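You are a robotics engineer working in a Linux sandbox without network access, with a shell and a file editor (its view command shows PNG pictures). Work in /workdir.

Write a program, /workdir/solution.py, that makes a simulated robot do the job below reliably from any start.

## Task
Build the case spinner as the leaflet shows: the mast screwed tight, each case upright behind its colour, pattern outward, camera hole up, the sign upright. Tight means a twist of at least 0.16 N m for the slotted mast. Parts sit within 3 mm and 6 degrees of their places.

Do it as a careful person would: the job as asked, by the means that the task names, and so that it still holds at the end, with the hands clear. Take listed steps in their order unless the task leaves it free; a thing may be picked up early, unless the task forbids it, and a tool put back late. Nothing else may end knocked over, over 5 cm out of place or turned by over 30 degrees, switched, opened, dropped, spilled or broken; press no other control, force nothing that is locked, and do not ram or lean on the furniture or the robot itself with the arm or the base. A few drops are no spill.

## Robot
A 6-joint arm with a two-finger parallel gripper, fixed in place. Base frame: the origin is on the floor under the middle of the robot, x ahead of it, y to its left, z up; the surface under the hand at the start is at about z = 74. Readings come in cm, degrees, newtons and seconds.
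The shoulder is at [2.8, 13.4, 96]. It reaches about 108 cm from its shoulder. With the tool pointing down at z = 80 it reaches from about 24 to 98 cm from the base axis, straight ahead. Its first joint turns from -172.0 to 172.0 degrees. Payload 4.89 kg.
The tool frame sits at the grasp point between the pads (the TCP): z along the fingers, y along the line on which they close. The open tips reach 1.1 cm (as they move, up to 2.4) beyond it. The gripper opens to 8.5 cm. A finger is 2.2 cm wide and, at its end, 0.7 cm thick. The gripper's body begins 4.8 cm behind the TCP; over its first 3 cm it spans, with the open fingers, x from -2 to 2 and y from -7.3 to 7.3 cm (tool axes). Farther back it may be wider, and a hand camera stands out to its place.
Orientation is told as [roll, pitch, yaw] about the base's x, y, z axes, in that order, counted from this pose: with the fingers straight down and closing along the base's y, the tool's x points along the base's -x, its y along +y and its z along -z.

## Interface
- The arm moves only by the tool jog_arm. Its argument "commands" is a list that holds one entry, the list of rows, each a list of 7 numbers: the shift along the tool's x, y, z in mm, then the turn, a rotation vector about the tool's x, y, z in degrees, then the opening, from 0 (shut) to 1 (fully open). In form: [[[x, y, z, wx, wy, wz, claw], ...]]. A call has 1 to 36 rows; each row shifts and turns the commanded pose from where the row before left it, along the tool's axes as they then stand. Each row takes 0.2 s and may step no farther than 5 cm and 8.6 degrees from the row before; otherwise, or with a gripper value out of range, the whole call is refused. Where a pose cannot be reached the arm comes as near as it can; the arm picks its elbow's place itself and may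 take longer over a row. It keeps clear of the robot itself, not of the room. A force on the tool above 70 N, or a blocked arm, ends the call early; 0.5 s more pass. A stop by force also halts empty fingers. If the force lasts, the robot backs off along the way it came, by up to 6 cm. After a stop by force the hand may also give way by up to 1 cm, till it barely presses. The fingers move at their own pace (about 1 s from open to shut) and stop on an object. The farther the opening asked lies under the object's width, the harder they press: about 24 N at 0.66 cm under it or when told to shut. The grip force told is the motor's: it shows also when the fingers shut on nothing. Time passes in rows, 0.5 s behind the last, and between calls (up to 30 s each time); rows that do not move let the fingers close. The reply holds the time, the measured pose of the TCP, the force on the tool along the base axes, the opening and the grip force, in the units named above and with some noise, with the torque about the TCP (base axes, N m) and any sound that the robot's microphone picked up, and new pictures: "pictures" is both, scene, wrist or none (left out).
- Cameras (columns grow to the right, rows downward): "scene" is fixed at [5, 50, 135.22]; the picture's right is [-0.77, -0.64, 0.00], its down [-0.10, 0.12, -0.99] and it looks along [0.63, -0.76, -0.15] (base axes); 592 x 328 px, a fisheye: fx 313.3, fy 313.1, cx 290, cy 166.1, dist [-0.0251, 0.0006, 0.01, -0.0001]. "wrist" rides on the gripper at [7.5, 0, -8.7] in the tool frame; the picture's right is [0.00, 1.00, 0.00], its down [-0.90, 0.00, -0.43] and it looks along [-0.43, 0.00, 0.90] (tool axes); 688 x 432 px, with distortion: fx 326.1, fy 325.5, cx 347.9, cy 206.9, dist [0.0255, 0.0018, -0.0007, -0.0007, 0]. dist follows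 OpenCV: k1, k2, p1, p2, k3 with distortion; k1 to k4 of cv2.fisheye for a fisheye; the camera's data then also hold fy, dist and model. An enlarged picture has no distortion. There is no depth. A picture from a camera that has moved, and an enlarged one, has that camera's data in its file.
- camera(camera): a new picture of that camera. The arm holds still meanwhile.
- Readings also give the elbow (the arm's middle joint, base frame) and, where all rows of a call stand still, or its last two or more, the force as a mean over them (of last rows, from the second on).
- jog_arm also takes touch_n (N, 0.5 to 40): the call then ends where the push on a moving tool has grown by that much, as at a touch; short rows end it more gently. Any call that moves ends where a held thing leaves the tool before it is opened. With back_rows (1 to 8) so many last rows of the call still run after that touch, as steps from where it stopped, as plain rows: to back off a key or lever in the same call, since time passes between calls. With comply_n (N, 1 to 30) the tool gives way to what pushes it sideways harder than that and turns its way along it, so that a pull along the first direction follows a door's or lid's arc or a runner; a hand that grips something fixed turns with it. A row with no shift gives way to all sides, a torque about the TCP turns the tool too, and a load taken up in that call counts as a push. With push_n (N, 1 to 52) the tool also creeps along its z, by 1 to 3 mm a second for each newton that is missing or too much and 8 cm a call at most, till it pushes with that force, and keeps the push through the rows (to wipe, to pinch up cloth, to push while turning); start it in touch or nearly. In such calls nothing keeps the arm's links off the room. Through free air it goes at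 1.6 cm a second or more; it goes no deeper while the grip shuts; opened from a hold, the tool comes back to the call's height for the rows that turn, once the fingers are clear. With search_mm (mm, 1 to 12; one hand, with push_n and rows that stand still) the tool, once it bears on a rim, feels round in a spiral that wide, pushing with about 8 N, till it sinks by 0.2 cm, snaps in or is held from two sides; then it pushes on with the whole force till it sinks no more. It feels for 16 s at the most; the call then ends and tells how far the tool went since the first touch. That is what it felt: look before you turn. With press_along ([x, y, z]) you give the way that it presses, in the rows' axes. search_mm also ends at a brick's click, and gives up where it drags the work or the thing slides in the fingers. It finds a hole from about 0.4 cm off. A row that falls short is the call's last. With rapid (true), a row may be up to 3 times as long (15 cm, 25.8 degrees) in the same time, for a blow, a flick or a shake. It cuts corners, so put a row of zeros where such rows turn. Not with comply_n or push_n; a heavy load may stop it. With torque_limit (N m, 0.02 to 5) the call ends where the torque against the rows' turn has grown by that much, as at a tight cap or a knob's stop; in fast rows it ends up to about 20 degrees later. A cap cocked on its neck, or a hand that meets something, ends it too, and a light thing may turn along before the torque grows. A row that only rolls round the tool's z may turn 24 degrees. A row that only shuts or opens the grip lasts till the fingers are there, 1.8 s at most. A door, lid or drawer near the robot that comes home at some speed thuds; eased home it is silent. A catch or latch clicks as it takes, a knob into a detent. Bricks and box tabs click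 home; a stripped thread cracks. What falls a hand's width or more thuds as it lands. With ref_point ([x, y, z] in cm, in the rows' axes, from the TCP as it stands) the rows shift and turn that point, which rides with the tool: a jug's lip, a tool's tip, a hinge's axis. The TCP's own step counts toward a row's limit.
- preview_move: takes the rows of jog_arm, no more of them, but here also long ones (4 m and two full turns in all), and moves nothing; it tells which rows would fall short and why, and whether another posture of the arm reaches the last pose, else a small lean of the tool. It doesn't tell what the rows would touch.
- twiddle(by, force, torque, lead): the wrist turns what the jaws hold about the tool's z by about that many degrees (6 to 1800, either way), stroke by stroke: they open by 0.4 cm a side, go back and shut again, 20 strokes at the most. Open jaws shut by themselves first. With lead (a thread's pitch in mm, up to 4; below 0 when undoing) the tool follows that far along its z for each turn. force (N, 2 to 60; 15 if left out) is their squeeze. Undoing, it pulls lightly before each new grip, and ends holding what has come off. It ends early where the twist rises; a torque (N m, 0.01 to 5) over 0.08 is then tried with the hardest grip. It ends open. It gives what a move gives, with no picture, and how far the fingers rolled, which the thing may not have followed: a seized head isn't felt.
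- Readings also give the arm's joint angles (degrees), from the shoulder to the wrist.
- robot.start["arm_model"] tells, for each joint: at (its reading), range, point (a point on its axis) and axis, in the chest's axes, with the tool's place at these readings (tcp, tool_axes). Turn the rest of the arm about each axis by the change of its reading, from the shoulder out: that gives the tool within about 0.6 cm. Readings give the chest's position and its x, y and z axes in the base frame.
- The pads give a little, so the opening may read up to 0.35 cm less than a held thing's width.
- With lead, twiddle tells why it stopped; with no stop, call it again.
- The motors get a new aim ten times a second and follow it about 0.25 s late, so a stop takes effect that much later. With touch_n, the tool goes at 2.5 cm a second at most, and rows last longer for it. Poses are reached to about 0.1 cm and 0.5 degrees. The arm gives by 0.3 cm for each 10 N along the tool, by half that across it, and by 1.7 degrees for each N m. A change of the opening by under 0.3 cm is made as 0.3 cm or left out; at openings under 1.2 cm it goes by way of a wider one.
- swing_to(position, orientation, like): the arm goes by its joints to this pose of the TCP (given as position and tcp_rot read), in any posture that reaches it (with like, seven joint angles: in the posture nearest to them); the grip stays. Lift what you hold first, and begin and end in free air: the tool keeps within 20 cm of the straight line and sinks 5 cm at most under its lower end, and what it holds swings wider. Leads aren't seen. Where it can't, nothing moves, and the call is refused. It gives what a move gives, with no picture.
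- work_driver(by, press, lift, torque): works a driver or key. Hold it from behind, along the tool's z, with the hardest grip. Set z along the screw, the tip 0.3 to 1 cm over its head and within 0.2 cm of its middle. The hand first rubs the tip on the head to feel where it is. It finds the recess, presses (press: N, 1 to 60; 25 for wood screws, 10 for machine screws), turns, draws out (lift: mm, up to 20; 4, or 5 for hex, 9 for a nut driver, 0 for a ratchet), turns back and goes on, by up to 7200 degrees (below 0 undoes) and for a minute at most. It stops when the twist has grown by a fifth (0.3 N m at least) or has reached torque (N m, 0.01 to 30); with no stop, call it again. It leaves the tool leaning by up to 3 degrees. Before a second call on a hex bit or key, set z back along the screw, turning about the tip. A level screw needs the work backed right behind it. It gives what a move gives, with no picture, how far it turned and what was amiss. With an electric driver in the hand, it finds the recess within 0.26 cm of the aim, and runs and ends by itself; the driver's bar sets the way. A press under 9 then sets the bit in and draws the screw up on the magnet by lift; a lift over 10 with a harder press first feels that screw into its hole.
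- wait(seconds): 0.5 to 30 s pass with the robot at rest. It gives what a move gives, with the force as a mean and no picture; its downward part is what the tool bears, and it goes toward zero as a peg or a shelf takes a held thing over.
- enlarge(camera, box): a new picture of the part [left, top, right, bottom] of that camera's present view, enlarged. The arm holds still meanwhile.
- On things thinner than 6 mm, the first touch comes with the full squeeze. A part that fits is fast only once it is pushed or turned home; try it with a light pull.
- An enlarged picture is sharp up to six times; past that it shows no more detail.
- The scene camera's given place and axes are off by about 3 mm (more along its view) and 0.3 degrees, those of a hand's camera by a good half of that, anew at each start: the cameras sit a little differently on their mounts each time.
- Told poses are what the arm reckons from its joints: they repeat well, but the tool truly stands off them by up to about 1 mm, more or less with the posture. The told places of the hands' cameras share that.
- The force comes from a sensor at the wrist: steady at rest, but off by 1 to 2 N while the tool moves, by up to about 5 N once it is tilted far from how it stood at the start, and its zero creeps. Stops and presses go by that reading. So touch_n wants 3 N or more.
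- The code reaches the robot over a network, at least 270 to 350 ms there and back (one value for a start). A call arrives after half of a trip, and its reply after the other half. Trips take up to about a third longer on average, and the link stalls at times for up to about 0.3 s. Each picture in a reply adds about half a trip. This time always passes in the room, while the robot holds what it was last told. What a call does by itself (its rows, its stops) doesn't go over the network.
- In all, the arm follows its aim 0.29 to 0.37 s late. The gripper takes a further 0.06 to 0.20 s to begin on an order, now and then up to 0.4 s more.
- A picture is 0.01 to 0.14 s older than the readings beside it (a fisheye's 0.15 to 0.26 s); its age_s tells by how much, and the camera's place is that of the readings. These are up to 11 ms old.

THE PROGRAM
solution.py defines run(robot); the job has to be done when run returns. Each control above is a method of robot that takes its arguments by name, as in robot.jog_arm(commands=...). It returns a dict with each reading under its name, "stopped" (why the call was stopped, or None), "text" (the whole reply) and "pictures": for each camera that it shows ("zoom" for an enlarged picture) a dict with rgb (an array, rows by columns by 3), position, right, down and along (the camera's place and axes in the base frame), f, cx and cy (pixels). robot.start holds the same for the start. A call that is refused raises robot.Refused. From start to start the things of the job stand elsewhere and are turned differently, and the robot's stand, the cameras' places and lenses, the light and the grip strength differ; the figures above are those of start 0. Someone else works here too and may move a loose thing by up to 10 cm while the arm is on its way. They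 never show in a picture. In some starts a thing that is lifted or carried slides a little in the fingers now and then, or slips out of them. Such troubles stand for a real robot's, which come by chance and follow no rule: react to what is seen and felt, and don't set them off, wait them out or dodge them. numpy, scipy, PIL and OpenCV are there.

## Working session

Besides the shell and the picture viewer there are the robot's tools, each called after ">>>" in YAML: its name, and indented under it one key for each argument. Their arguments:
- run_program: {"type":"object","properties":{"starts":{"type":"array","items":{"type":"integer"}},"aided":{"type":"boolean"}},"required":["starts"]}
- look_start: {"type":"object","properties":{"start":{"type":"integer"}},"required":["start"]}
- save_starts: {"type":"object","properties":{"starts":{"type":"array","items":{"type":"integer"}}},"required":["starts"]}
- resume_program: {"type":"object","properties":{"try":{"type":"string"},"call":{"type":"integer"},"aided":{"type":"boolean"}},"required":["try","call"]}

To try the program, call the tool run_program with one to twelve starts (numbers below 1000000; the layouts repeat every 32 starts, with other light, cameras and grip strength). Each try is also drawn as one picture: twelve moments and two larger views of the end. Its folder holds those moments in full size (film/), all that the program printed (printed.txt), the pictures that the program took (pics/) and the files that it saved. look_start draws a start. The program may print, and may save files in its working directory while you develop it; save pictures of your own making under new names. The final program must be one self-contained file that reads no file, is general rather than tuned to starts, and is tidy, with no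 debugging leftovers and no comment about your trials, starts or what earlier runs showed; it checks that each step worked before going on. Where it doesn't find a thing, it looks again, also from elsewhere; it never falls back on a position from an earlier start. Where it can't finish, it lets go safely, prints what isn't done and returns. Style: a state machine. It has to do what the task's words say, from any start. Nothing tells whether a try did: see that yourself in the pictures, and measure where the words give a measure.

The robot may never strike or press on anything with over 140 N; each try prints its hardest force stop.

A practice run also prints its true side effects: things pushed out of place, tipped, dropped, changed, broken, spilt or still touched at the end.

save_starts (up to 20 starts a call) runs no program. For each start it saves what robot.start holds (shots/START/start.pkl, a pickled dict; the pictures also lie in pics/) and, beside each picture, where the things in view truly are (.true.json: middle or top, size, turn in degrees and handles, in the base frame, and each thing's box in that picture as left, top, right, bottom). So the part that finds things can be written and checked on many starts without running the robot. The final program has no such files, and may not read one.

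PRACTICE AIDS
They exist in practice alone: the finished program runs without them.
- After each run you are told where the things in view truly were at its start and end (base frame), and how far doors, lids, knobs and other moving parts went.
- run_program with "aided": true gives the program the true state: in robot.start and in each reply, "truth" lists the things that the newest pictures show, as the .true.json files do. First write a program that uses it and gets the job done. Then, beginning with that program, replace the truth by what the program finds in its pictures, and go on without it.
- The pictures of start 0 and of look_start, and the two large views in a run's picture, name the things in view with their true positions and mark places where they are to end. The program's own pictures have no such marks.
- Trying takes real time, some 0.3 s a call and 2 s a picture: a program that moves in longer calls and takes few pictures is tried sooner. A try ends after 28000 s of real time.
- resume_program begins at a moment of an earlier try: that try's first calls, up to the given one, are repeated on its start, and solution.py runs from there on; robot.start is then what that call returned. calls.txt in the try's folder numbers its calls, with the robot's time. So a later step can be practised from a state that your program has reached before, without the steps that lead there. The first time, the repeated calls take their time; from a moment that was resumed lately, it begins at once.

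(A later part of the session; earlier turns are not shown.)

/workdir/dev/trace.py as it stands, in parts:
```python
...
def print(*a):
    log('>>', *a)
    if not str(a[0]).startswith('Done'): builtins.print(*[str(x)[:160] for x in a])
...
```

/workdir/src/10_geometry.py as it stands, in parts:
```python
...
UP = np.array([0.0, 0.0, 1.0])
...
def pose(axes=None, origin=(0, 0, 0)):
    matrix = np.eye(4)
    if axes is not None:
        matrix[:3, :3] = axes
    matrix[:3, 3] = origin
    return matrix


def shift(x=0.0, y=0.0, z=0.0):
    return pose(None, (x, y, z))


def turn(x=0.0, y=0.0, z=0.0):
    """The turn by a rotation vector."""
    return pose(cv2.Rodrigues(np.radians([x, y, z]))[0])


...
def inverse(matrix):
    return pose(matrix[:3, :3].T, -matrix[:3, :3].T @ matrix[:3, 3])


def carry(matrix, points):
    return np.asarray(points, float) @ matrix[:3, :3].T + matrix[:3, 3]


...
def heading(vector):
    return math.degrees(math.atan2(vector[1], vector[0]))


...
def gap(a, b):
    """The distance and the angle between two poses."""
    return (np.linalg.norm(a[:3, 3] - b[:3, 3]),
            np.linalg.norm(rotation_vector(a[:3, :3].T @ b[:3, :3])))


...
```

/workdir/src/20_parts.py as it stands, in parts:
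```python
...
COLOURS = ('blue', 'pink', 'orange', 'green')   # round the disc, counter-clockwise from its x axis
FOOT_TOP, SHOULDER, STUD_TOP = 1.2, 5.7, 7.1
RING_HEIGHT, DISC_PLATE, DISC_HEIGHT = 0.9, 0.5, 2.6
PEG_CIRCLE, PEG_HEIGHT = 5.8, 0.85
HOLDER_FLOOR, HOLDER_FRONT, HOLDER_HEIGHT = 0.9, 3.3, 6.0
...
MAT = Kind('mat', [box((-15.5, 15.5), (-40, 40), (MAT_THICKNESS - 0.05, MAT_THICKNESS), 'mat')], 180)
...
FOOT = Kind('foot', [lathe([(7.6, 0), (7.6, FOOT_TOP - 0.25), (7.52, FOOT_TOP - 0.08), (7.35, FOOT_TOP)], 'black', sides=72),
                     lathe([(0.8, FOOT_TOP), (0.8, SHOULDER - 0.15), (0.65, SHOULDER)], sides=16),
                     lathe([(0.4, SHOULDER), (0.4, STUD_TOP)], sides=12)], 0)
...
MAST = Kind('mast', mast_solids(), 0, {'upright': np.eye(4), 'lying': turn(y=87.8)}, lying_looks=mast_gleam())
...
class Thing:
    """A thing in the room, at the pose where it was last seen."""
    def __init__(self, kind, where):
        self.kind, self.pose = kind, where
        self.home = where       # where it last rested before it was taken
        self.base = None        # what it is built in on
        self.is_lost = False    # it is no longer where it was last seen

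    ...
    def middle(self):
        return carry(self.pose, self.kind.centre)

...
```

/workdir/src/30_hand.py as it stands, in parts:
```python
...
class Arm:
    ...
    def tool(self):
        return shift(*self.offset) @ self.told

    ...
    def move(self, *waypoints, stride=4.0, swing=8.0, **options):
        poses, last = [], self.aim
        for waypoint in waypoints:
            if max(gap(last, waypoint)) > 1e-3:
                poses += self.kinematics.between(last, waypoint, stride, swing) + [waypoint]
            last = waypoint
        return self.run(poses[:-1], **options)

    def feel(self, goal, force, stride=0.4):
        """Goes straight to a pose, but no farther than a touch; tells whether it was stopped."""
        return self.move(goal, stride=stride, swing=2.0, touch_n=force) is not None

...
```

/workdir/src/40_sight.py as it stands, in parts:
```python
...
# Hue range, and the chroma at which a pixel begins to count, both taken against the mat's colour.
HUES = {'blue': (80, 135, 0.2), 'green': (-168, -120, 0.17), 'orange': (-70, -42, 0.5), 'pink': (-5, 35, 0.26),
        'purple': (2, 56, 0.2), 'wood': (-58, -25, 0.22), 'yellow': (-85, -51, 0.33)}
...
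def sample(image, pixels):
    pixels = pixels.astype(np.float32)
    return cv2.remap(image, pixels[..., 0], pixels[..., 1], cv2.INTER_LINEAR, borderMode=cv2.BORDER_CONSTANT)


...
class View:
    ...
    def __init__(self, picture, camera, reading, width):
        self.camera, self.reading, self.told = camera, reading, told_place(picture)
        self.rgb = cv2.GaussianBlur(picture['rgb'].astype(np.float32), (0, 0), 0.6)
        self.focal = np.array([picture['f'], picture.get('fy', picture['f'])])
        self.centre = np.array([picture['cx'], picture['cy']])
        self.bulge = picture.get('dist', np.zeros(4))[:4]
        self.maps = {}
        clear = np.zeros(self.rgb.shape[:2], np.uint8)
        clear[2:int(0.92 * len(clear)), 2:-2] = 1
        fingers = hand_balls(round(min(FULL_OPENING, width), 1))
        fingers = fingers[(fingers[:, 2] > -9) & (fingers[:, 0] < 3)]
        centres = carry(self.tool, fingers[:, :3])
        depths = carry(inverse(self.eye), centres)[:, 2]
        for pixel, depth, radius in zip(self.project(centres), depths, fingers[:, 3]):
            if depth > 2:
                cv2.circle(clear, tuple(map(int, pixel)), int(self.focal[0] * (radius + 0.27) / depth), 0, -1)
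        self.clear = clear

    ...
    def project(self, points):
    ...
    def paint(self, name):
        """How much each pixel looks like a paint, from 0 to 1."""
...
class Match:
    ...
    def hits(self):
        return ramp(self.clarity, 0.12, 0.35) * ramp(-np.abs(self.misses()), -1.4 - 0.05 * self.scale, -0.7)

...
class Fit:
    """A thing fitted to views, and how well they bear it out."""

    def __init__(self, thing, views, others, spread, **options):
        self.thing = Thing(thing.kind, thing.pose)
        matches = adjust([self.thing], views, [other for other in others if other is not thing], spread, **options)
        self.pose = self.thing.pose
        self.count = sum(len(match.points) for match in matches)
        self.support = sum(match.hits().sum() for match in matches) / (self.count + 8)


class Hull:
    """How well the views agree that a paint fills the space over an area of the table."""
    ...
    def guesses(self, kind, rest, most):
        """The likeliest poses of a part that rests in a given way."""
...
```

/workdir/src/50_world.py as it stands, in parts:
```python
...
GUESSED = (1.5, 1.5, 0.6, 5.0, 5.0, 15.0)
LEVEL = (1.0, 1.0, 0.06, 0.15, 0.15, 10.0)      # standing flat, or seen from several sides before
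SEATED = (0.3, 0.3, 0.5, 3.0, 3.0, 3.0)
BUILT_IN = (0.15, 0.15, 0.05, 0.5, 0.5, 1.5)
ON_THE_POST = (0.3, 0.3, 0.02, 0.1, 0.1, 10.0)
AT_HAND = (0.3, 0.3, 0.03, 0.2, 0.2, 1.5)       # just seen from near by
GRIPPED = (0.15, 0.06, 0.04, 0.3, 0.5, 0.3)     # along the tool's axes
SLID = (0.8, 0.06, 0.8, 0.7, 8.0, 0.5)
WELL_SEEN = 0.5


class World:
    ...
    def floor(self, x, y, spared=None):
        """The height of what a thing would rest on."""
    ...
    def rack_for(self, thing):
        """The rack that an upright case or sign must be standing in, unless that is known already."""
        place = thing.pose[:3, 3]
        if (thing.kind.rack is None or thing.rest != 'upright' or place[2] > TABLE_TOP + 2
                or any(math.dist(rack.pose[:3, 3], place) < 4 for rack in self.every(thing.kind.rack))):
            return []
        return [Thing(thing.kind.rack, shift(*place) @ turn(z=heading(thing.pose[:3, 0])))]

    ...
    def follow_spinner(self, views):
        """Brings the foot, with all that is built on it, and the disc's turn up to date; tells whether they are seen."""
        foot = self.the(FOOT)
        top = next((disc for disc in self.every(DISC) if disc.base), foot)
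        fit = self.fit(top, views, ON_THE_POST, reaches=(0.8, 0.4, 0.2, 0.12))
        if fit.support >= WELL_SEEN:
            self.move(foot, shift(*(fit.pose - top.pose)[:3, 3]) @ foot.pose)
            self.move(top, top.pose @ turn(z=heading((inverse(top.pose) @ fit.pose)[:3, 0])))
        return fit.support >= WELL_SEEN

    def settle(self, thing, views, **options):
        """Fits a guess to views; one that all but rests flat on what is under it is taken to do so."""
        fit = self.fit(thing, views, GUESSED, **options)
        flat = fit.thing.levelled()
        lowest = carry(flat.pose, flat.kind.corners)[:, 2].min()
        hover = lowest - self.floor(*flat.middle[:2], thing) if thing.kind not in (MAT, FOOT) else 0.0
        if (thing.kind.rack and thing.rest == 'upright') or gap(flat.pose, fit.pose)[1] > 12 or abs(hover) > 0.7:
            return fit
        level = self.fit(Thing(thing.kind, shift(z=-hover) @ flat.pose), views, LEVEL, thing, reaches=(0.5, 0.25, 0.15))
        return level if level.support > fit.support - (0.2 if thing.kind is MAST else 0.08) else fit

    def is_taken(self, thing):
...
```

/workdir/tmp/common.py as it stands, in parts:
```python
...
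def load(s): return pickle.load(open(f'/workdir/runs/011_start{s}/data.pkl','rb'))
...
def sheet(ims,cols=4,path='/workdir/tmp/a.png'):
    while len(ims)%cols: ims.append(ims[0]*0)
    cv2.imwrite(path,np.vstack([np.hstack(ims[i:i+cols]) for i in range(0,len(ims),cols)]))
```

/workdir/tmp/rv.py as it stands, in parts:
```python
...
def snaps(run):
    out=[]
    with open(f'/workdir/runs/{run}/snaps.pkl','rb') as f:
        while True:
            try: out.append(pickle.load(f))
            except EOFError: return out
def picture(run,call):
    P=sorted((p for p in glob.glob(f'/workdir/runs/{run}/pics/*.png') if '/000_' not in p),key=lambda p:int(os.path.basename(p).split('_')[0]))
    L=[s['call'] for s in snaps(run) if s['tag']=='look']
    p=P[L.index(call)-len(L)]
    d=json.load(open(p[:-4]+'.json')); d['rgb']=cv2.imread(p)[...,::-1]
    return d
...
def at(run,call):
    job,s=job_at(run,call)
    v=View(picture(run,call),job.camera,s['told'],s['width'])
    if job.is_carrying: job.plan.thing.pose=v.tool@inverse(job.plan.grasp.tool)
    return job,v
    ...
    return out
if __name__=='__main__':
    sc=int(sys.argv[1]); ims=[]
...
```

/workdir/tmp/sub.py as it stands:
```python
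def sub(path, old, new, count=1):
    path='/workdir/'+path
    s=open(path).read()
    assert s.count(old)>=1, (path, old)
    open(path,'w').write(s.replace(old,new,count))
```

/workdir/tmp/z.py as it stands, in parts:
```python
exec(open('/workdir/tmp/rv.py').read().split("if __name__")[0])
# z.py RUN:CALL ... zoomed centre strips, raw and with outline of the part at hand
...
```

View /workdir/tmp/a.png

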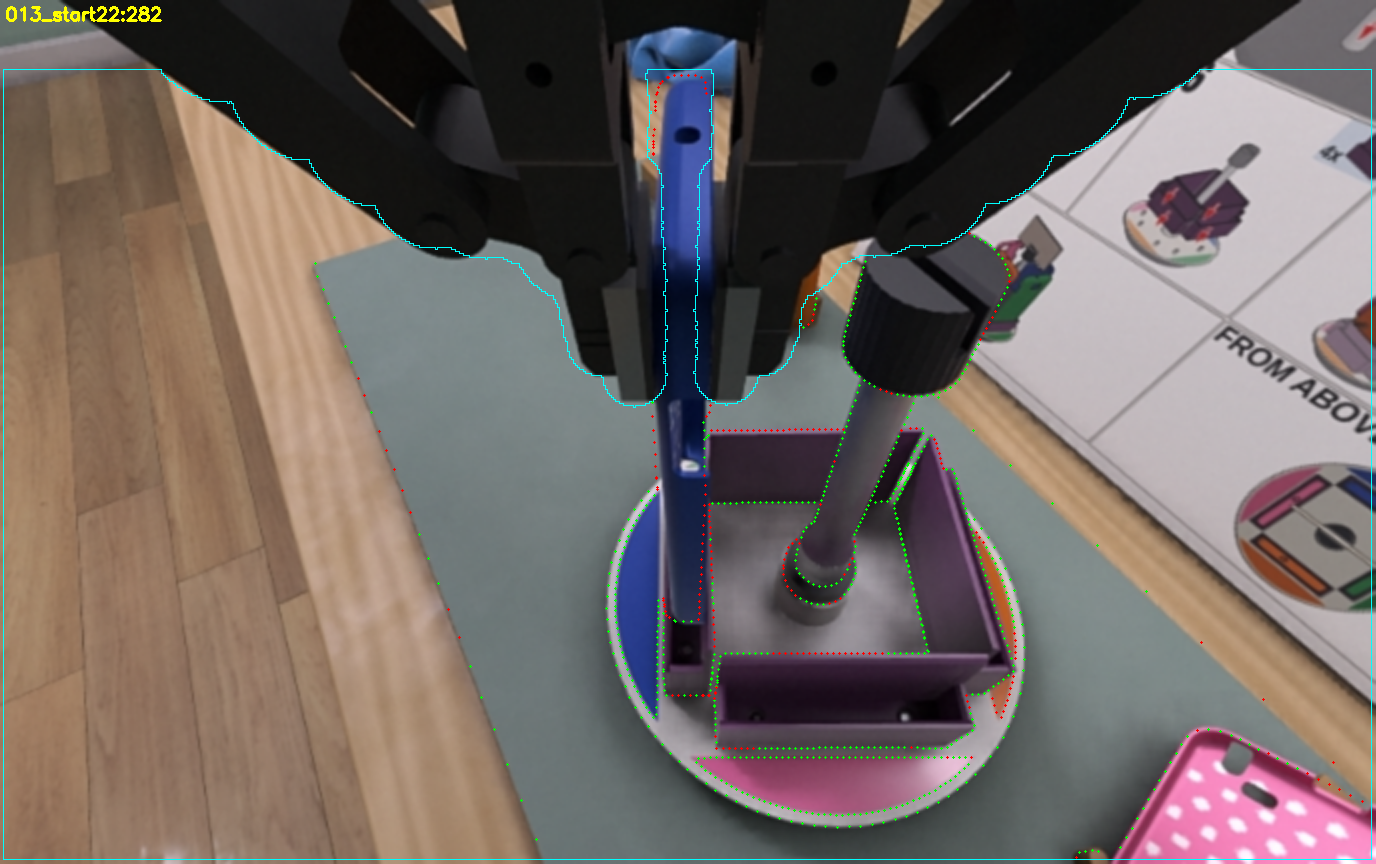

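```bash
cd /workdir && grep -E "plan |GRIPPED|SLID|Trouble|width|at pick|height|left the|slip|slid" runs/013_start7/log.txt | cut -c1-200 | awk '/plan /{n=0} /GRIPPED/{n++} !(/GRIPPED|SLID/ && n>1)' | head -80; ls runs/013_start7; tail -30 runs/013_start7/printed.txt | cut -c1-250
```

```text
  plan the ring on the post cost=3.0 from [55.7   7.15 75.27] upright att=[ 0.02 -0.   -0.  ] to att=[-0.06  0.21 -0.  ] tcp=[0.   0.   2.39] w=4.8 open=7.2
  at pick: err [0.19 0.03 0.09] tilt 0.0/0
  width 4.76
  fit[36] ring GRIPPED s=0.90 n=79 d=[ 0.01 -0.02  0.01] r=[ 0.  0. -0.] err [0.09 0.07 0.06] tilt 0.2/0
  fit[36] ring SLID s=0.89 n=79 d=[ 0.01 -0.02  0.06] r=[ 0.2 -0.7 -0. ] err [0.12 0.07 0.01] tilt 0.7/0
  height -0.02 off=[ 0.   -0.01]
  plan the disc on the post cost=0.1 from [65.19 34.57 76.09] upright att=[ 0.06  0.04 19.99] to att=[-0.06  0.21 -0.  ] tcp=[0.   0.   3.29] w=3.4 open=5.8
  at pick: err [ 0.16  0.11 -0.04] dyaw -0.1 tilt 0.0/0
  width 3.39
  fit[63] disc GRIPPED s=0.89 n=336 d=[ 0.01 -0.02  0.01] r=[ 0.  -0.2 -0.1] err [ 0.09 -0.    0.01] dyaw 0.0 tilt 0.1/0
  fit[63] disc SLID s=0.89 n=336 d=[ 0.01 -0.02  0.01] r=[ 0.1 -0.3 -0.2] err [ 0.08 -0.    0.01] dyaw 0.1 tilt 0.2/0
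  height -0.09 off=[-0.06  0.03]
  plan the collar on the post cost=3.2 from [62.92 18.45 75.23] upright att=[ -0.     0.   -14.97] to att=[ -0.06   0.21 -15.  ] tcp=[0.   0.   2.63] w=3.0 open=5.4
  at pick: err [0.28 0.04 0.04] tilt 16.5/0
  width 2.96
  fit[89] collar GRIPPED s=0.64 n=50 d=[ 0.21 -0.04  0.01] r=[0.  0.1 0. ] err [0.07 0.06 0.21] tilt 0.4/16
  fit[89] collar SLID s=0.76 n=50 d=[ 0.41 -0.03  0.36] r=[ 0.2 -9.8 -0.1] err [ 0.24  0.02 -0.11] tilt 9.4/16
  height -0.01 off=[ 0.04 -0.04]
  plan the mast on the post cost=0.0 from [73.19 -7.48 82.72] upright att=[ -0.01   0.03 -15.  ] to att=[ -0.06   0.21 -15.  ] tcp=[ 0.    0.   15.81] w=3.2 open=5.6
  at pick: err [ 0.16  0.02 -0.01] tilt 0.0/0
  width 3.24
  fit[115] mast GRIPPED s=0.89 n=115 d=[ 0.01 -0.03  0.02] r=[-0.  0. -0.] err [ 0.09  0.06 -0.03] tilt 0.1/0
  fit[115] mast SLID s=0.88 n=115 d=[-0.04 -0.03  0.06] r=[-0.   0.2 -0. ] err [ 0.11  0.06 -0.08] tilt 0.2/0
  height 0.51 off=[ 0.02 -0.02]
  plan the holder behind pink cost=1.1 from [ 60.58 -31.09  77.84] upright att=[ -14.5     3.83 -105.13] to att=[ -0.08 -14.79  -0.05] tcp=[3.35 0.   3.7 ] w=1.89 open=3.9
  at pick: err [0.18 0.03 0.07] dyaw -0.3 tilt 0.1/0
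  width 1.87
  fit[144] holder GRIPPED s=0.78 n=62 d=[ 0.05 -0.03 -0.01] r=[ 0.  -0.6  0.2] err [ 0.07 -0.02  0.15] dyaw 0.1 tilt 0.4/0
  fit[144] holder SLID s=0.78 n=61 d=[ 0.02 -0.04  0.2 ] r=[ 0.1 -1.9  0.1] err [ 0.18 -0.02  0.02] dyaw 0.1 tilt 1.7/0
  height -0.03 off=[0.03 0.  ]
  plan the holder behind green cost=1.1 from [ 66.5  -22.66  77.86] upright att=[  2.04 -14.86   8.04] to att=[ -0.05 -14.79   0.04] tcp=[-3.35  0.    3.7 ] w=1.89 open=3.9
  at pick: err [0.17 0.02 0.02] dyaw 0.3 tilt 0.0/0
  width 1.87
  fit[170] holder GRIPPED s=0.86 n=60 d=[ 0.02 -0.04 -0.  ] r=[ 0.  -0.5 -0.2] err [0.12 0.03 0.1 ] dyaw 0.4 tilt 0.2/1
  fit[170] holder SLID s=0.87 n=60 d=[-0.02 -0.03  0.25] r=[ 0.2 -2.  -0.1] err [ 0.24  0.04 -0.04] dyaw 0.3 tilt 1.7/1
  height -0.01 off=[0.03 0.06]
  plan the holder behind orange cost=2.4 from [ 58.54 -16.21  77.82] upright att=[-15.     0.12 -90.12] to att=[-15.06   0.21 -90.  ] tcp=[-2.65  0.8   6.35] w=0.3 open=1.5
  at pick: err [0.18 0.02 0.06] dyaw -0.2 tilt 0.0/0
  width 0.27
  fit[196] holder GRIPPED s=0.89 n=70 d=[ 0.01 -0.03 -0.  ] r=[-0.  0. -0.] err [0.15 0.11 0.04] dyaw -0.1 tilt 0.2/0
  fit[196] holder SLID s=0.90 n=71 d=[-0.01 -0.03 -0.03] r=[-0.   0.4 -0.1] err [0.15 0.11 0.05] dyaw -0.0 tilt 0.3/0
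  height -0.09 off=[ 0.02 -0.02]
  plan the holder behind blue cost=2.5 from [ 65.08 -12.51  77.76] upright att=[-14.33  -3.73 -90.16] to att=[14.94  0.15 89.78] tcp=[-2.65  0.8   6.35] w=0.3 open=1.5
  at pick: err [ 0.17  0.03 -0.42] dyaw -0.4 tilt 1.2/0
  width 0.27
  fit[220] holder GRIPPED s=0.78 n=67 d=[-0.19 -0.03 -0.01] r=[ 0.1 -0.2 -0.1] err [ 0.19  0.29 -0.36] dyaw -0.3 tilt 0.2/0
  fit[220] holder SLID s=0.88 n=68 d=[-0.08 -0.03 -0.42] r=[ 0.  -0.2 -0.1] err [0.19 0.07 0.01] dyaw -0.3 tilt 0.3/0
>> Trouble in state SEAT: the holder cannot be put in as it is held
    [221] jog_arm t=639 p=[65.97, -9.18, 91.92] F=[-0.4, 0.0, -0.1] w=0.0 stopped in row 36: the held thing left the tool ["joints allow a turn about the tool's z of: [110.0, -230.0]", 'heard: thud']
>> Trouble in state CARRY: the holder slipped out of the fingers
  plan the holder behind blue cost=2.4 from [ 65.82 -11.73  77.65] upright att=[-13.34  -6.33 -81.45] to att=[14.94  0.17 89.85] tcp=[-2.65  0.8   6.35] w=0.3 open=1.5
  at pick: err [ 0.22 -0.01  0.01] dyaw -0.3 tilt 0.0/0
  width 0.27
  fit[242] holder GRIPPED s=0.88 n=71 d=[-0.01 -0.03 -0.  ] r=[-0.  -0.1 -0. ] err [0.19 0.02 0.04] dyaw -0.2 tilt 0.4/0
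  fit[242] holder SLID s=0.88 n=71 d=[ 0.01 -0.04  0.  ] r=[-0.  -0.4  0. ] err [0.19 0.02 0.04] dyaw -0.2 tilt 0.5/0
  height -0.07 off=[-0.01 -0.06]
  plan the green case in its holder cost=0.4 from [ 81.01 -25.52  82.31] upright att=[ -0.24  -2.15 -90.  ] to att=[-0.06  0.21 -0.85] tcp=[-3.25  0.   15.01] w=1.14 open=3.1
  at pick: err [ 0.2   0.05 -0.03] dyaw 0.0 tilt 3.1/93
  width 1.17
  fit[265] green case GRIPPED s=0.65 n=85 d=[0.01 0.07 0.  ] r=[-0.1  0.1 -0.2] err [ 0.19 -0.05 -0.07] dyaw -0.9 tilt 0.3/91
  fit[265] green case SLID s=0.74 n=91 d=[-0.07  0.03  0.59] r=[-0.4 -1.1 -0.3] err [ 0.42 -0.06 -0.59] dyaw -0.8 tilt 1.1/91
>> Trouble in state SEAT: the holder is not where it was
  height 1.82 off=[-0.09 -0.02]
  plan the green case in its holder cost=0.4 from [ 81.05 -25.53  84.2 ] upright att=[ -0.14  -1.8  -90.19] to att=[-0.06  0.21 -0.32] tcp=[-3.25  0.   15.01] w=1.14 open=3.1
>> Trouble in state REACH: the green case is not where it was
>> Trouble in state SEARCH: the green case cannot be found
>> Trouble in state SEARCH: the green case cannot be found
>> Trouble in state SEARCH: the green case cannot be found
>> Trouble in state SEARCH: the green case cannot be found
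calls.txt
film
film.png
log.txt
pics
printed.txt
snaps.pkl
solution.py
Trouble in state SEAT: the holder cannot be put in as it is held
Trouble in state CARRY: the holder slipped out of the fingers
Trouble in state SEAT: the holder is not where it was
Trouble in state REACH: the green case is not where it was
Trouble in state SEARCH: the green case cannot be found
Trouble in state SEARCH: the green case cannot be found
Trouble in state SEARCH: the green case cannot be found
Trouble in state SEARCH: the green case cannot be found
Not done: the blue case in its holder, the pink case in its holder, the orange case in its holder, the green case in its holder, the sign in the slot
```

```bash
cd /workdir && cat > tmp/z2.py <<'E'
exec(open('/workdir/tmp/rv.py').read().split("if __name__")[0])
ims=[]
for a in sys.argv[1:]:
    run,call=a.split(':'); job,v=at(run,int(call)); th=job.plan.thing
    raw=picture(run,int(call))['rgb'][...,::-1]; sc=4
    im=cv2.resize(np.ascontiguousarray(raw),None,fx=sc,fy=sc,interpolation=cv2.INTER_CUBIC)
    im=np.clip(255*(im/255.)**0.7,0,255).astype(np.uint8)
    for so in th.kind.solids:
        P=(v.project(carry(th.pose,so.points))+.5)*sc-.5
        H=cv2.convexHull(P.astype(np.float32))[:,0]
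        for p,q in zip(H,np.roll(H,-1,0)):
            for t in np.arange(0,1,12/max(12,np.linalg.norm(p-q))): cv2.circle(im,tuple((p+(q-p)*t).round().astype(int).tolist()),1,(0,255,255),-1)
    c=int(v.project(v.tool[:3,3])[0]*sc)
    im=np.ascontiguousarray(im[400:,c-110:c+110][::-1,::-1]); cv2.putText(im,a[4:],(5,20),0,0.5,(0,255,255),2); ims.append(im)
sheet(ims,len(ims))
E
OMP_NUM_THREADS=1 python - <<'E'
exec(open('/workdir/tmp/rv.py').read().split("if __name__")[0])
for r in '013_start0 013_start4 013_start7 013_start17 013_start18 013_start22'.split():
    print(r,[(s['call'],s['things'][s['plan'][0]][0]) for s in snaps(r) if s['tag']=='look' and s['carrying'] and s['things'][s['plan'][0]][0] in COLOURS])
E
```

```text
013_start0 [(234, 'green'), (236, 'green')]
013_start4 [(239, 'green'), (241, 'green')]
013_start7 [(265, 'green'), (267, 'green')]
013_start17 [(237, 'green'), (239, 'green')]
013_start18 [(231, 'green'), (233, 'green')]
013_start22 [(252, 'pink'), (254, 'pink'), (282, 'blue'), (284, 'blue'), (286, 'blue'), (312, 'blue'), (314, 'blue'), (343, 'green'), (345, 'green'), (347, 'green'), (370, 'orange'), (372, 'orange'), (374, 'orange'), (377, 'orange'), (379, 'orange'), (381, 'orange'), (386, 'orange'), (388, 'orange'), (390, 'orange'), (395, 'orange'), (397, 'orange'), (399, 'orange'), (405, 'orange')]
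```

```bash
cd /workdir && OMP_NUM_THREADS=1 python tmp/z2.py 013_start0:234 013_start7:265 013_start22:252 013_start22:282 013_start22:370 013_start22:405
```

```text
(no output)
```

View /workdir/tmp/a.png

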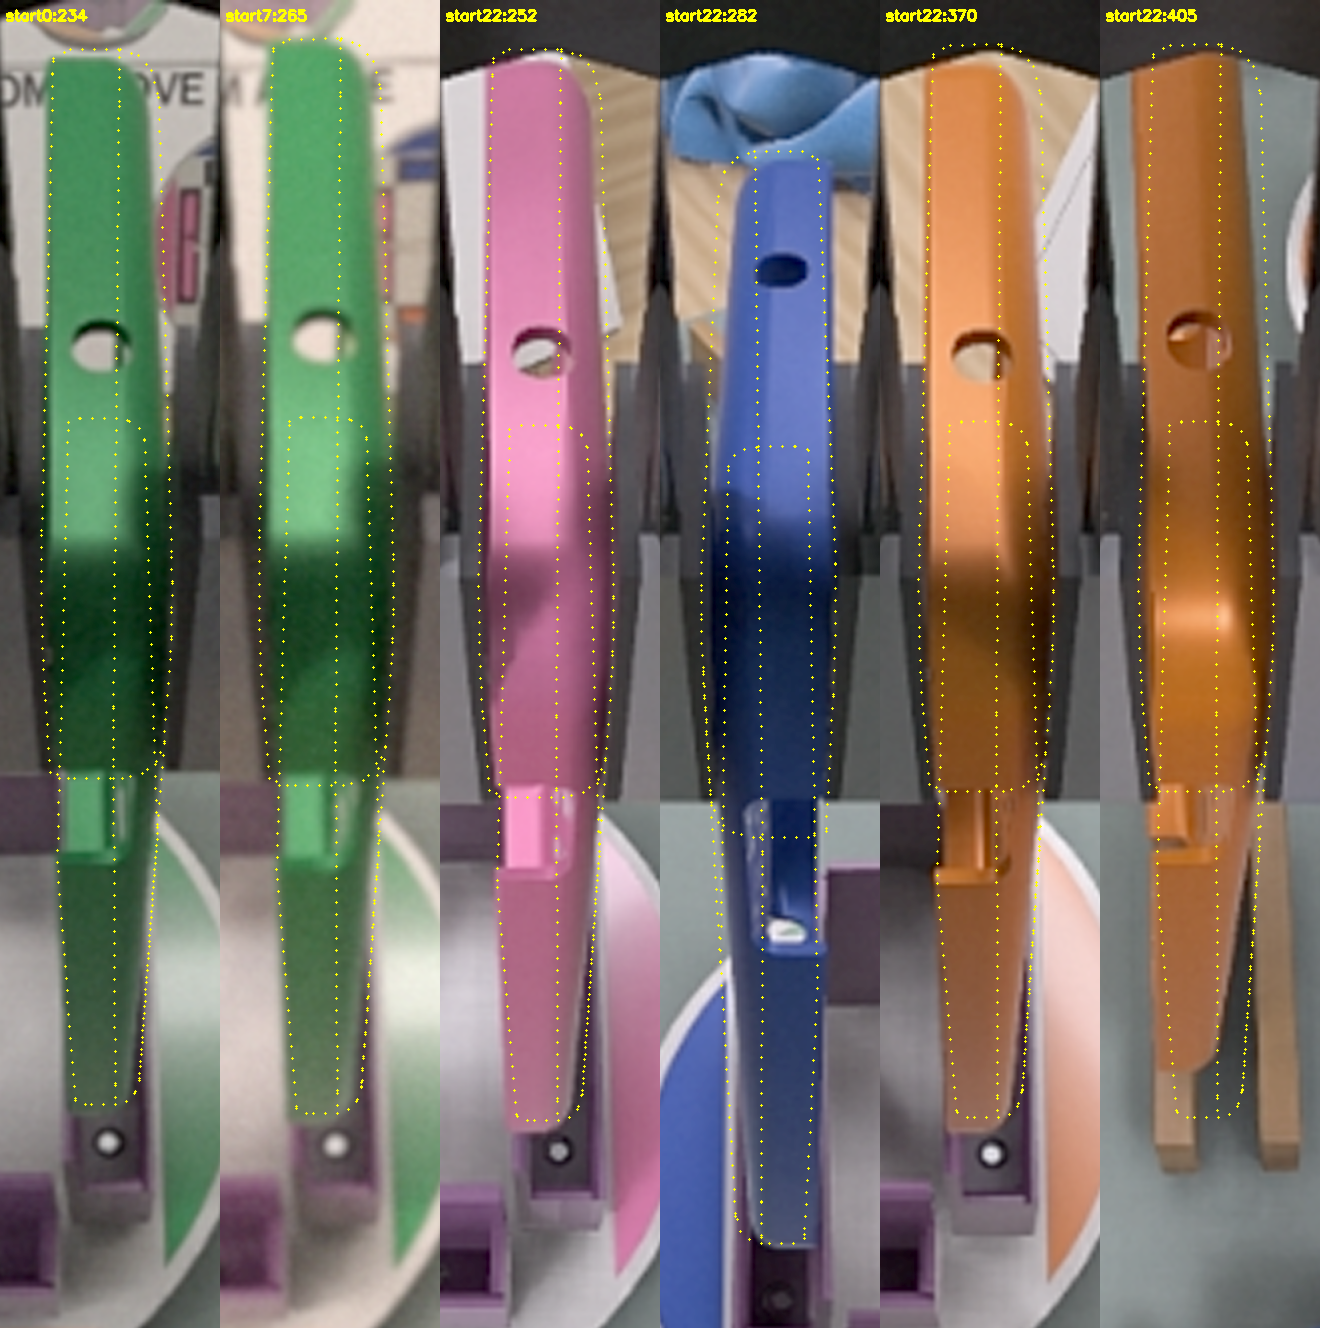

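```bash
cd /workdir && OMP_NUM_THREADS=1 python tmp/rv.py 1 013_start22:294 013_start22:296 013_start22:300 013_start22:312r; grep -E "plan |Trouble|height|miss |disc ON" runs/013_start22/log.txt | tail -42 | cut -c1-170; python - <<'E'
import glob,json
z=set()
for p in glob.glob('/workdir/shots/*/pics/*scene.true.json'):
    d=json.load(open(p)); d=d if isinstance(d,list) else d.get('things',d)
    z|={t['centre'][2] for t in d if t['name']=='shop sign'}
print(z)
E
```

```text
  fit[296] disc ON_THE_POST s=0.85 n=359 d=[-0.05  0.07  0.  ] r=[-0.  -0.  -1.8] err [-0.06 -0.2  -0.49] dyaw -0.5 tilt 0.2/0
  miss the blue case in its holder d=[-0.66 -0.8   0.07] a=3.9
>> Trouble in state CHECK: the blue case in its holder is not in its place
  plan the blue case in its holder cost=0.4 from [59.07 24.94 85.31] upright att=[ 2.59 -1.   60.18] to att=[-0.37 -0.3  57.72] tcp=[ 3.25  0.   15.01] w=1.14 open=3.1
  plan the blue case in its holder cost=0.4 from [59.24 24.54 85.39] upright att=[-1.7  -2.21 58.51] to att=[-0.37 -0.3  57.72] tcp=[ 3.25  0.   15.01] w=1.14 open=3.1
  fit[312] disc ON_THE_POST s=0.91 n=279 d=[ 0.05  0.05 -0.  ] r=[-0.  -0.  -0.2] err [-0.13 -0.21 -0.49] dyaw 0.3 tilt 0.2/0
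>> Trouble in state SEAT: the holder is not where it was
  height 1.55 off=[-0.04  0.01]
  plan the blue case in its holder cost=0.7 from [75.84 53.37 83.5 ] upright att=[10.03 -2.68 90.2 ] to att=[ 8.07 -5.67 57.57] tcp=[ 3.46  0.   15.  ] w=1.14 open=3.1
>> Trouble in state REACH: the blue case is not where it was
  plan the green case in its holder cost=0.7 from [ 75.76 -10.68  81.9 ] upright att=[-0.   -2.04 90.08] to att=[ -0.11   0.21 -31.69] tcp=[ 3.25  0.   15.01] w=1.14 open
  fit[343] disc ON_THE_POST s=0.91 n=279 d=[ 0.03 -0.04 -0.  ] r=[-0.  0. -0.] err [-0.13 -0.16 -0.49] dyaw 0.3 tilt 0.2/0
  fit[345] disc ON_THE_POST s=0.90 n=274 d=[ 0.   -0.01 -0.  ] r=[-0.  0.  0.] err [-0.13 -0.15 -0.49] dyaw 0.3 tilt 0.2/0
  fit[347] disc ON_THE_POST s=0.90 n=274 d=[-0. -0. -0.] r=[-0.  0. -0.] err [-0.13 -0.15 -0.49] dyaw 0.3 tilt 0.2/0
  height -0.50 off=[0.14 0.02]
  fit[357] disc ON_THE_POST s=0.82 n=337 d=[-0.07  0.02  0.01] r=[-0. -0.  0.] err [-0.07 -0.21 -0.48] dyaw 0.3 tilt 0.2/0
  miss the green case in its holder d=[-0.01  0.07  0.15] a=3.3
  plan the orange case in its holder cost=0.7 from [75.81 41.34 81.92] upright att=[ -0.32  -2.22 -90.51] to att=[-0.11  0.21 58.33] tcp=[-3.25  0.   15.01] w=1.14 open=3
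  fit[370] disc ON_THE_POST s=0.76 n=246 d=[0.   0.04 0.  ] r=[ 0. -0. -0.] err [-0.05 -0.19 -0.49] dyaw 0.3 tilt 0.2/0
  fit[372] disc ON_THE_POST s=0.71 n=271 d=[-0.01 -0.    0.  ] r=[-0.  0. -0.] err [-0.04 -0.19 -0.49] dyaw 0.3 tilt 0.2/0
  fit[374] disc ON_THE_POST s=0.72 n=271 d=[-0.01  0.01  0.  ] r=[-0.  -0.  -0.1] err [-0.04 -0.21 -0.49] dyaw 0.2 tilt 0.2/0
  height 5.26 off=[-0.02  0.01]
  fit[377] disc ON_THE_POST s=0.71 n=269 d=[ 0.02 -0.    0.  ] r=[0.  0.  0.3] err [-0.05 -0.2  -0.49] dyaw 0.4 tilt 0.2/0
  fit[379] disc ON_THE_POST s=0.71 n=269 d=[0.01 0.   0.  ] r=[ 0. -0. -0.] err [-0.06 -0.19 -0.49] dyaw 0.4 tilt 0.2/0
  fit[381] disc ON_THE_POST s=0.71 n=270 d=[-0.   -0.01  0.  ] r=[-0.  -0.   0.1] err [-0.05 -0.19 -0.49] dyaw 0.5 tilt 0.2/0
  height 5.23 off=[0.09 0.06]
  height 4.97 off=[ 0.37 -0.13]
  fit[386] disc ON_THE_POST s=0.72 n=259 d=[ 0.07 -0.05  0.  ] r=[0. 0. 3.] err [-0.09 -0.11 -0.49] dyaw -0.4 tilt 0.2/0
  fit[388] disc ON_THE_POST s=0.73 n=266 d=[-0.03 -0.01  0.  ] r=[ 0.  -0.   0.2] err [-0.06 -0.12 -0.48] dyaw -0.2 tilt 0.2/0
  fit[390] disc ON_THE_POST s=0.73 n=269 d=[0.01 0.   0.  ] r=[ 0. -0. -0.] err [-0.07 -0.11 -0.48] dyaw -0.2 tilt 0.2/0
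  height 5.07 off=[ 0.05 -0.13]
  height 4.90 off=[ 0.32 -0.12]
  fit[395] disc ON_THE_POST s=0.72 n=264 d=[-0.    0.02  0.  ] r=[0.  0.  3.5] err [-0.07 -0.13 -0.48] dyaw 0.2 tilt 0.2/0
  fit[397] disc ON_THE_POST s=0.73 n=276 d=[ 0.01 -0.01 -0.  ] r=[0.  0.  0.2] err [-0.08 -0.12 -0.48] dyaw 0.5 tilt 0.2/0
  fit[399] disc ON_THE_POST s=0.72 n=273 d=[ 0.01 -0.    0.  ] r=[ 0.  -0.  -0.2] err [-0.09 -0.11 -0.48] dyaw 0.3 tilt 0.2/0
  height 5.07 off=[-0.04 -0.06]
  height 4.91 off=[ 0.33 -0.18]
>> Trouble in state SEAT: the orange case in its holder does not go home
  height 2.24 off=[0.04 0.04]
  plan the orange case in its holder cost=0.6 from [75.83 41.37 84.16] upright att=[ -0.21  -2.4  -90.3 ] to att=[ 0.14  0.53 66.34] tcp=[-3.25  0.   15.01] w=1.14 open=3
>> Trouble in state REACH: the orange case is not where it was
>> Trouble in state CHOOSE: there is no way to put the blue case in its holder
{77.8}
```

View /workdir/tmp/a.png

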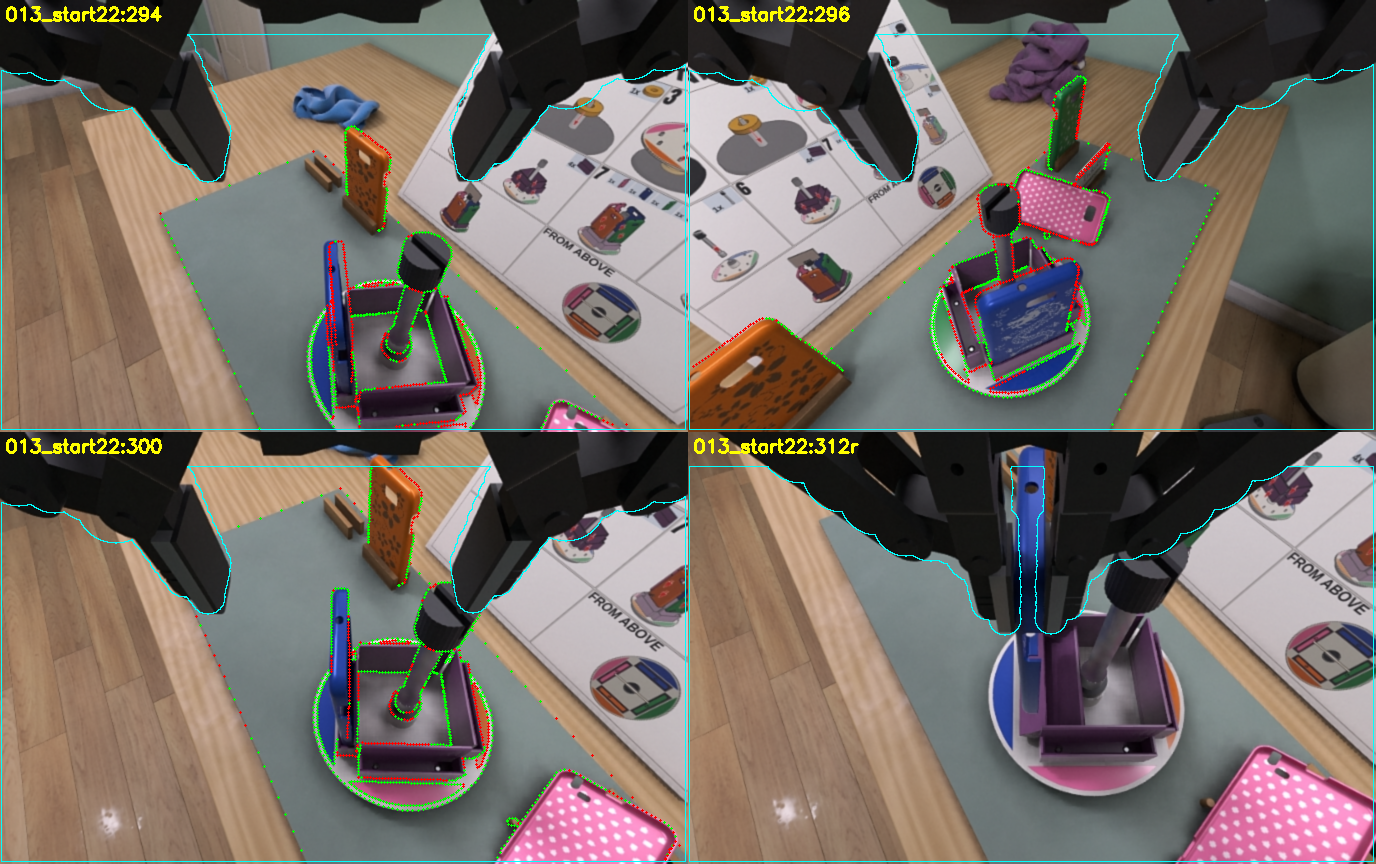

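```bash
cd /workdir && OMP_NUM_THREADS=1 python - <<'E'
exec(open('/workdir/tmp/rv.py').read().split("if __name__")[0])
for a in '013_start0:234 013_start7:265 013_start4:239 013_start17:237 013_start22:252 013_start22:282 013_start22:370 013_start22:399'.split():
    run,call=a.split(':'); job,v=at(run,int(call)); th=job.plan.thing; v.paint('mat')
    sx=np.sign(job.plan.grasp.tool[0,3])
    P=[(sx*4.25,0.2,z) for z in (8,5,3,1.5)]+[(sx*4.25+sx*d,0.2,1.0) for d in (0.35,0.6,0.9)]
    px=v.project(carry(th.pose,P))[None]
    print(a,th.kind.name,' | '.join('%4.0f %.2f %4.1f'%tuple(x) for x in zip(*[sample(v.maps[k].astype(np.float32),px)[0] for k in ('hue','chroma','light')])))
E
```

```text
013_start0:234 green case -140 0.69 -0.7 | -136 0.47 -0.5 | -130 0.37 -0.5 | -128 0.29 -0.5 |   26 0.17 -0.6 |   32 0.20 -0.7 |   39 0.22 -0.9
013_start7:265 green case -140 0.65 -0.6 | -136 0.47 -0.5 | -134 0.34 -0.5 | -129 0.27 -0.4 |   35 0.15 -0.7 |   40 0.24 -0.8 |   40 0.23 -0.8
013_start4:239 green case -138 0.61 -0.6 | -138 0.42 -0.5 | -134 0.32 -0.5 | -128 0.24 -0.5 |   37 0.22 -0.7 |   40 0.17 -0.6 |   37 0.20 -0.8
013_start17:237 green case -137 0.65 -0.6 | -136 0.46 -0.6 | -131 0.36 -0.5 | -127 0.25 -0.5 |   41 0.23 -0.6 |   38 0.25 -0.7 |   39 0.27 -0.7
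013_start22:252 pink case   23 0.85  0.1 |   22 0.78  0.2 |   22 0.72  0.1 |   21 0.67  0.2 |   33 0.54 -1.1 |   37 0.42 -1.2 |   38 0.40 -1.2
013_start22:282 blue case  113 0.71 -0.7 |  105 0.59 -0.6 |   99 0.49 -0.5 |   95 0.43 -0.5 |   43 0.84 -1.9 |   40 0.80 -2.0 |   35 0.37 -1.6
013_start22:370 orange case  -37 0.88 -0.2 |  -30 0.73 -0.2 |  -26 0.64 -0.1 |  -23 0.59 -0.1 |   10 0.33 -0.5 |   38 0.25 -0.8 |   37 0.27 -0.8
013_start22:399 orange case  -34 0.79 -0.1 |  -25 0.65 -0.1 |  -12 0.52 -0.1 |   36 0.31 -0.5 |   37 0.31 -0.6 |   39 0.33 -0.6 |   37 0.31 -0.6
```

```bash
cd /workdir && cp -r src tmp/src_013 && cat > tmp/ed.py <<'E'
exec(open('/workdir/tmp/sub.py').read())
P='src/20_parts.py'
sub(P,"RING_HEIGHT, DISC_PLATE, DISC_HEIGHT = 0.9, 0.5, 2.6","RING_HEIGHT, DISC_PLATE, DISC_HEIGHT = 0.9, 0.4, 2.6")
sub(P,"PEG_CIRCLE, PEG_HEIGHT = 5.8, 0.85","PEG_CIRCLE, PEG_HEIGHT = 5.8, 0.95")
sub(P,"        self.home = where       # where it last rested before it was taken\n","")
P='src/30_hand.py'
sub(P,'''    def feel(self, goal, force, stride=0.4):
        """Goes straight to a pose, but no farther than a touch; tells whether it was stopped."""
        return self.move(goal, stride=stride, swing=2.0, touch_n=force) is not None''','''    def feel(self, *waypoints, force, stride=0.4):
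        """Goes through poses, but no farther than a touch; tells whether it was stopped."""
        return self.move(*waypoints, stride=stride, swing=2.0, touch_n=force) is not None''')
P='src/40_sight.py'
sub(P,"'orange': (-70, -42, 0.5)","'orange': (-70, -16, 0.5)")
sub(P,"clear[2:int(0.92 * len(clear)), 2:-2] = 1","clear[2:int(0.955 * len(clear)), 2:-2] = 1")
sub(P,'''        self.count = sum(len(match.points) for match in matches)
        self.support = sum(match.hits().sum() for match in matches) / (self.count + 8)
''','''        hits = np.hstack([[], *(match.hits() for match in matches)])
        sides = np.hstack([[], *(np.arctan2(*match.normals.T) for match in matches)])
        sides = np.round(sides / (math.pi / 2)) % 4
        self.count = len(hits)
        self.support = hits.sum() / (self.count + 8)
        self.all_round = np.mean([(hits[sides == side].sum() + 1) / ((sides == side).sum() + 2) for side in range(4)])
''')
sub(P,'"""A thing fitted to views, and how well they bear it out."""','"""A thing fitted to views, and how well they bear it out: as a whole, and with its four sides counting alike."""')
P='src/50_world.py'
sub(P,"SLID = (0.8, 0.06, 0.8, 0.7, 8.0, 0.5)\n","SLID = (0.8, 0.06, 0.8, 0.7, 8.0, 0.5)\nSWUNG = (0.25, 0.06, 0.06, 1.2, 8.0, 0.8)       # a case is seen edge-on, which hardly tells its depth\n")
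sub(P,"BUILT_IN = (0.15, 0.15, 0.05, 0.5, 0.5, 1.5)\n","BUILT_IN = (0.15, 0.15, 0.02, 0.2, 0.2, 1.5)\n")
sub(P,"        place = thing.pose[:3, 3]\n","        place = carry(thing.pose, UP) - UP\n")
sub(P,'''        fit = self.fit(top, views, ON_THE_POST, reaches=(0.8, 0.4, 0.2, 0.12))
        if fit.support >= WELL_SEEN:
            self.move(foot, shift(*(fit.pose - top.pose)[:3, 3]) @ foot.pose)
            self.move(top, top.pose @ turn(z=heading((inverse(top.pose) @ fit.pose)[:3, 0])))
        return fit.support >= WELL_SEEN
''','''        fit = self.fit(top, views, ON_THE_POST, reaches=(0.8, 0.4, 0.2, 0.12))
        if fit.support < WELL_SEEN + 0.15:
            hull = Hull(views, top.middle - 14, top.middle + 14, lambda x, y: 0 * x + top.pose[2, 3], [])
            fits = [self.fit(Thing(top.kind, guess), views, ON_THE_POST, top) for guess in hull.guesses(top.kind, 'upright', 2)]
            fit = max([fit] + [other for other in fits if other.support > fit.support + 0.1], key=lambda fit: fit.support)
        if fit.support >= WELL_SEEN:
            self.move(foot, shift(*(fit.pose - top.pose)[:2, 3]) @ foot.pose)
            self.move(top, top.pose @ turn(z=heading((inverse(top.pose) @ fit.pose)[:3, 0])))
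        return fit.support >= WELL_SEEN
''')
sub(P,'''        hover = lowest - self.floor(*flat.middle[:2], thing) if thing.kind not in (MAT, FOOT) else 0.0
        if (thing.kind.rack and thing.rest == 'upright') or gap(flat.pose, fit.pose)[1] > 12 or abs(hover) > 0.7:
            return fit
        level = self.fit(Thing(thing.kind, shift(z=-hover) @ flat.pose), views, LEVEL, thing, reaches=(0.5, 0.25, 0.15))
        return level if level.support > fit.support - (0.2 if thing.kind is MAST else 0.08) else fit
''','''        hover = lowest - self.floor(*flat.middle[:2], thing)
        if (thing.kind.rack and thing.rest == 'upright') or gap(flat.pose, fit.pose)[1] > 25 or abs(hover) > 1.2:
            return fit
        level = self.fit(Thing(thing.kind, shift(z=-hover) @ flat.pose), views, LEVEL, thing, reaches=(0.8, 0.4, 0.2))
        return level if level.support > fit.support - (0.2 if thing.kind is MAST else 0.1) else fit
''')
sub(P,"LEVEL = (1.0, 1.0, 0.06, 0.15, 0.15, 10.0)      # standing flat, or seen from several sides before","LEVEL = (1.0, 1.0, 0.02, 0.1, 0.1, 10.0)        # standing flat on what is under it")
E
python tmp/ed.py; cat tmp/t6.py
```

```text
exec(open('/workdir/tmp/common.py').read())
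for st in ([int(a) for a in sys.argv[1:]] or STARTS):
    D=load(st); cam,V=views_of(D); W=World(); t0=time.process_time()
    W.search(MAT,[V['over']],(45,-50),(100,70))
    S=[V[n] for n in V if n[0]=='s']
    W.search_table([FOOT,DISC],S)
    adjust([W.the(FOOT),W.the(DISC)],[V[n] for n in V if n[0] in 'sc'],W.things,LEVEL,camera=cam)
    adjust([W.the(MAT)],S,W.things,LEVEL)
    W.search_table(W.missing(),S)
    if W.every(MAST) and W.the(MAST).rest=='lying':
        m=W.the(MAST).middle[:2]; W.search(MAST_PEG,S+[V['m1']],m-9,m+9); print('peg',[(t.pose[:3,3]-W.the(FOOT).pose[:3,3]) for t in W.every(MAST_PEG)])
    print(st,'missing',[k.name for k in W.missing()],round(time.process_time()-t0,1),'err',cam.error[:3,3],rotation_vector(cam.error[:3,:3]))
    o=[]
    for t in W.things:
        tr=nearest_truth(t,D['truth'])
        if not tr: continue
        f=Fit(t,S,W.things,LEVEL,reaches=(.2,)); d=math.dist(t.middle,tr['centre']); dy=wrap(heading(t.pose[:3,0])-tr['yaw']-(90 if t.kind is DISC else 0))
        bad=(d>0.4 and t.kind not in (MAT,)) or (t.kind.period==360 and abs(dy)>2) or t.rest!='upright' or f.support<0.65
        if t.kind.rack and t.kind is not SIGN:
            g=W.settle(Thing(t.kind,t.pose@turn(z=180)),S) ; W.things.remove(t) if False else None
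            keep=W.things; W.things=[x for x in keep if x is not t]; g=W.settle(Thing(t.kind,t.pose@turn(z=180)),S); W.things=keep
            o.append(f'{t.kind.name[:4]} {dy:.0f} {f.support:.2f}/{g.support:.2f}')
        elif bad: o.append(f'{t.kind.name} d={d:.2f} dy={dy:.0f} {t.rest} tilt={angle_between(t.pose[:3,2],UP):.0f}/{tr["tilt"]} s={f.support:.2f}')
    print('  ',' | '.join(o))
```

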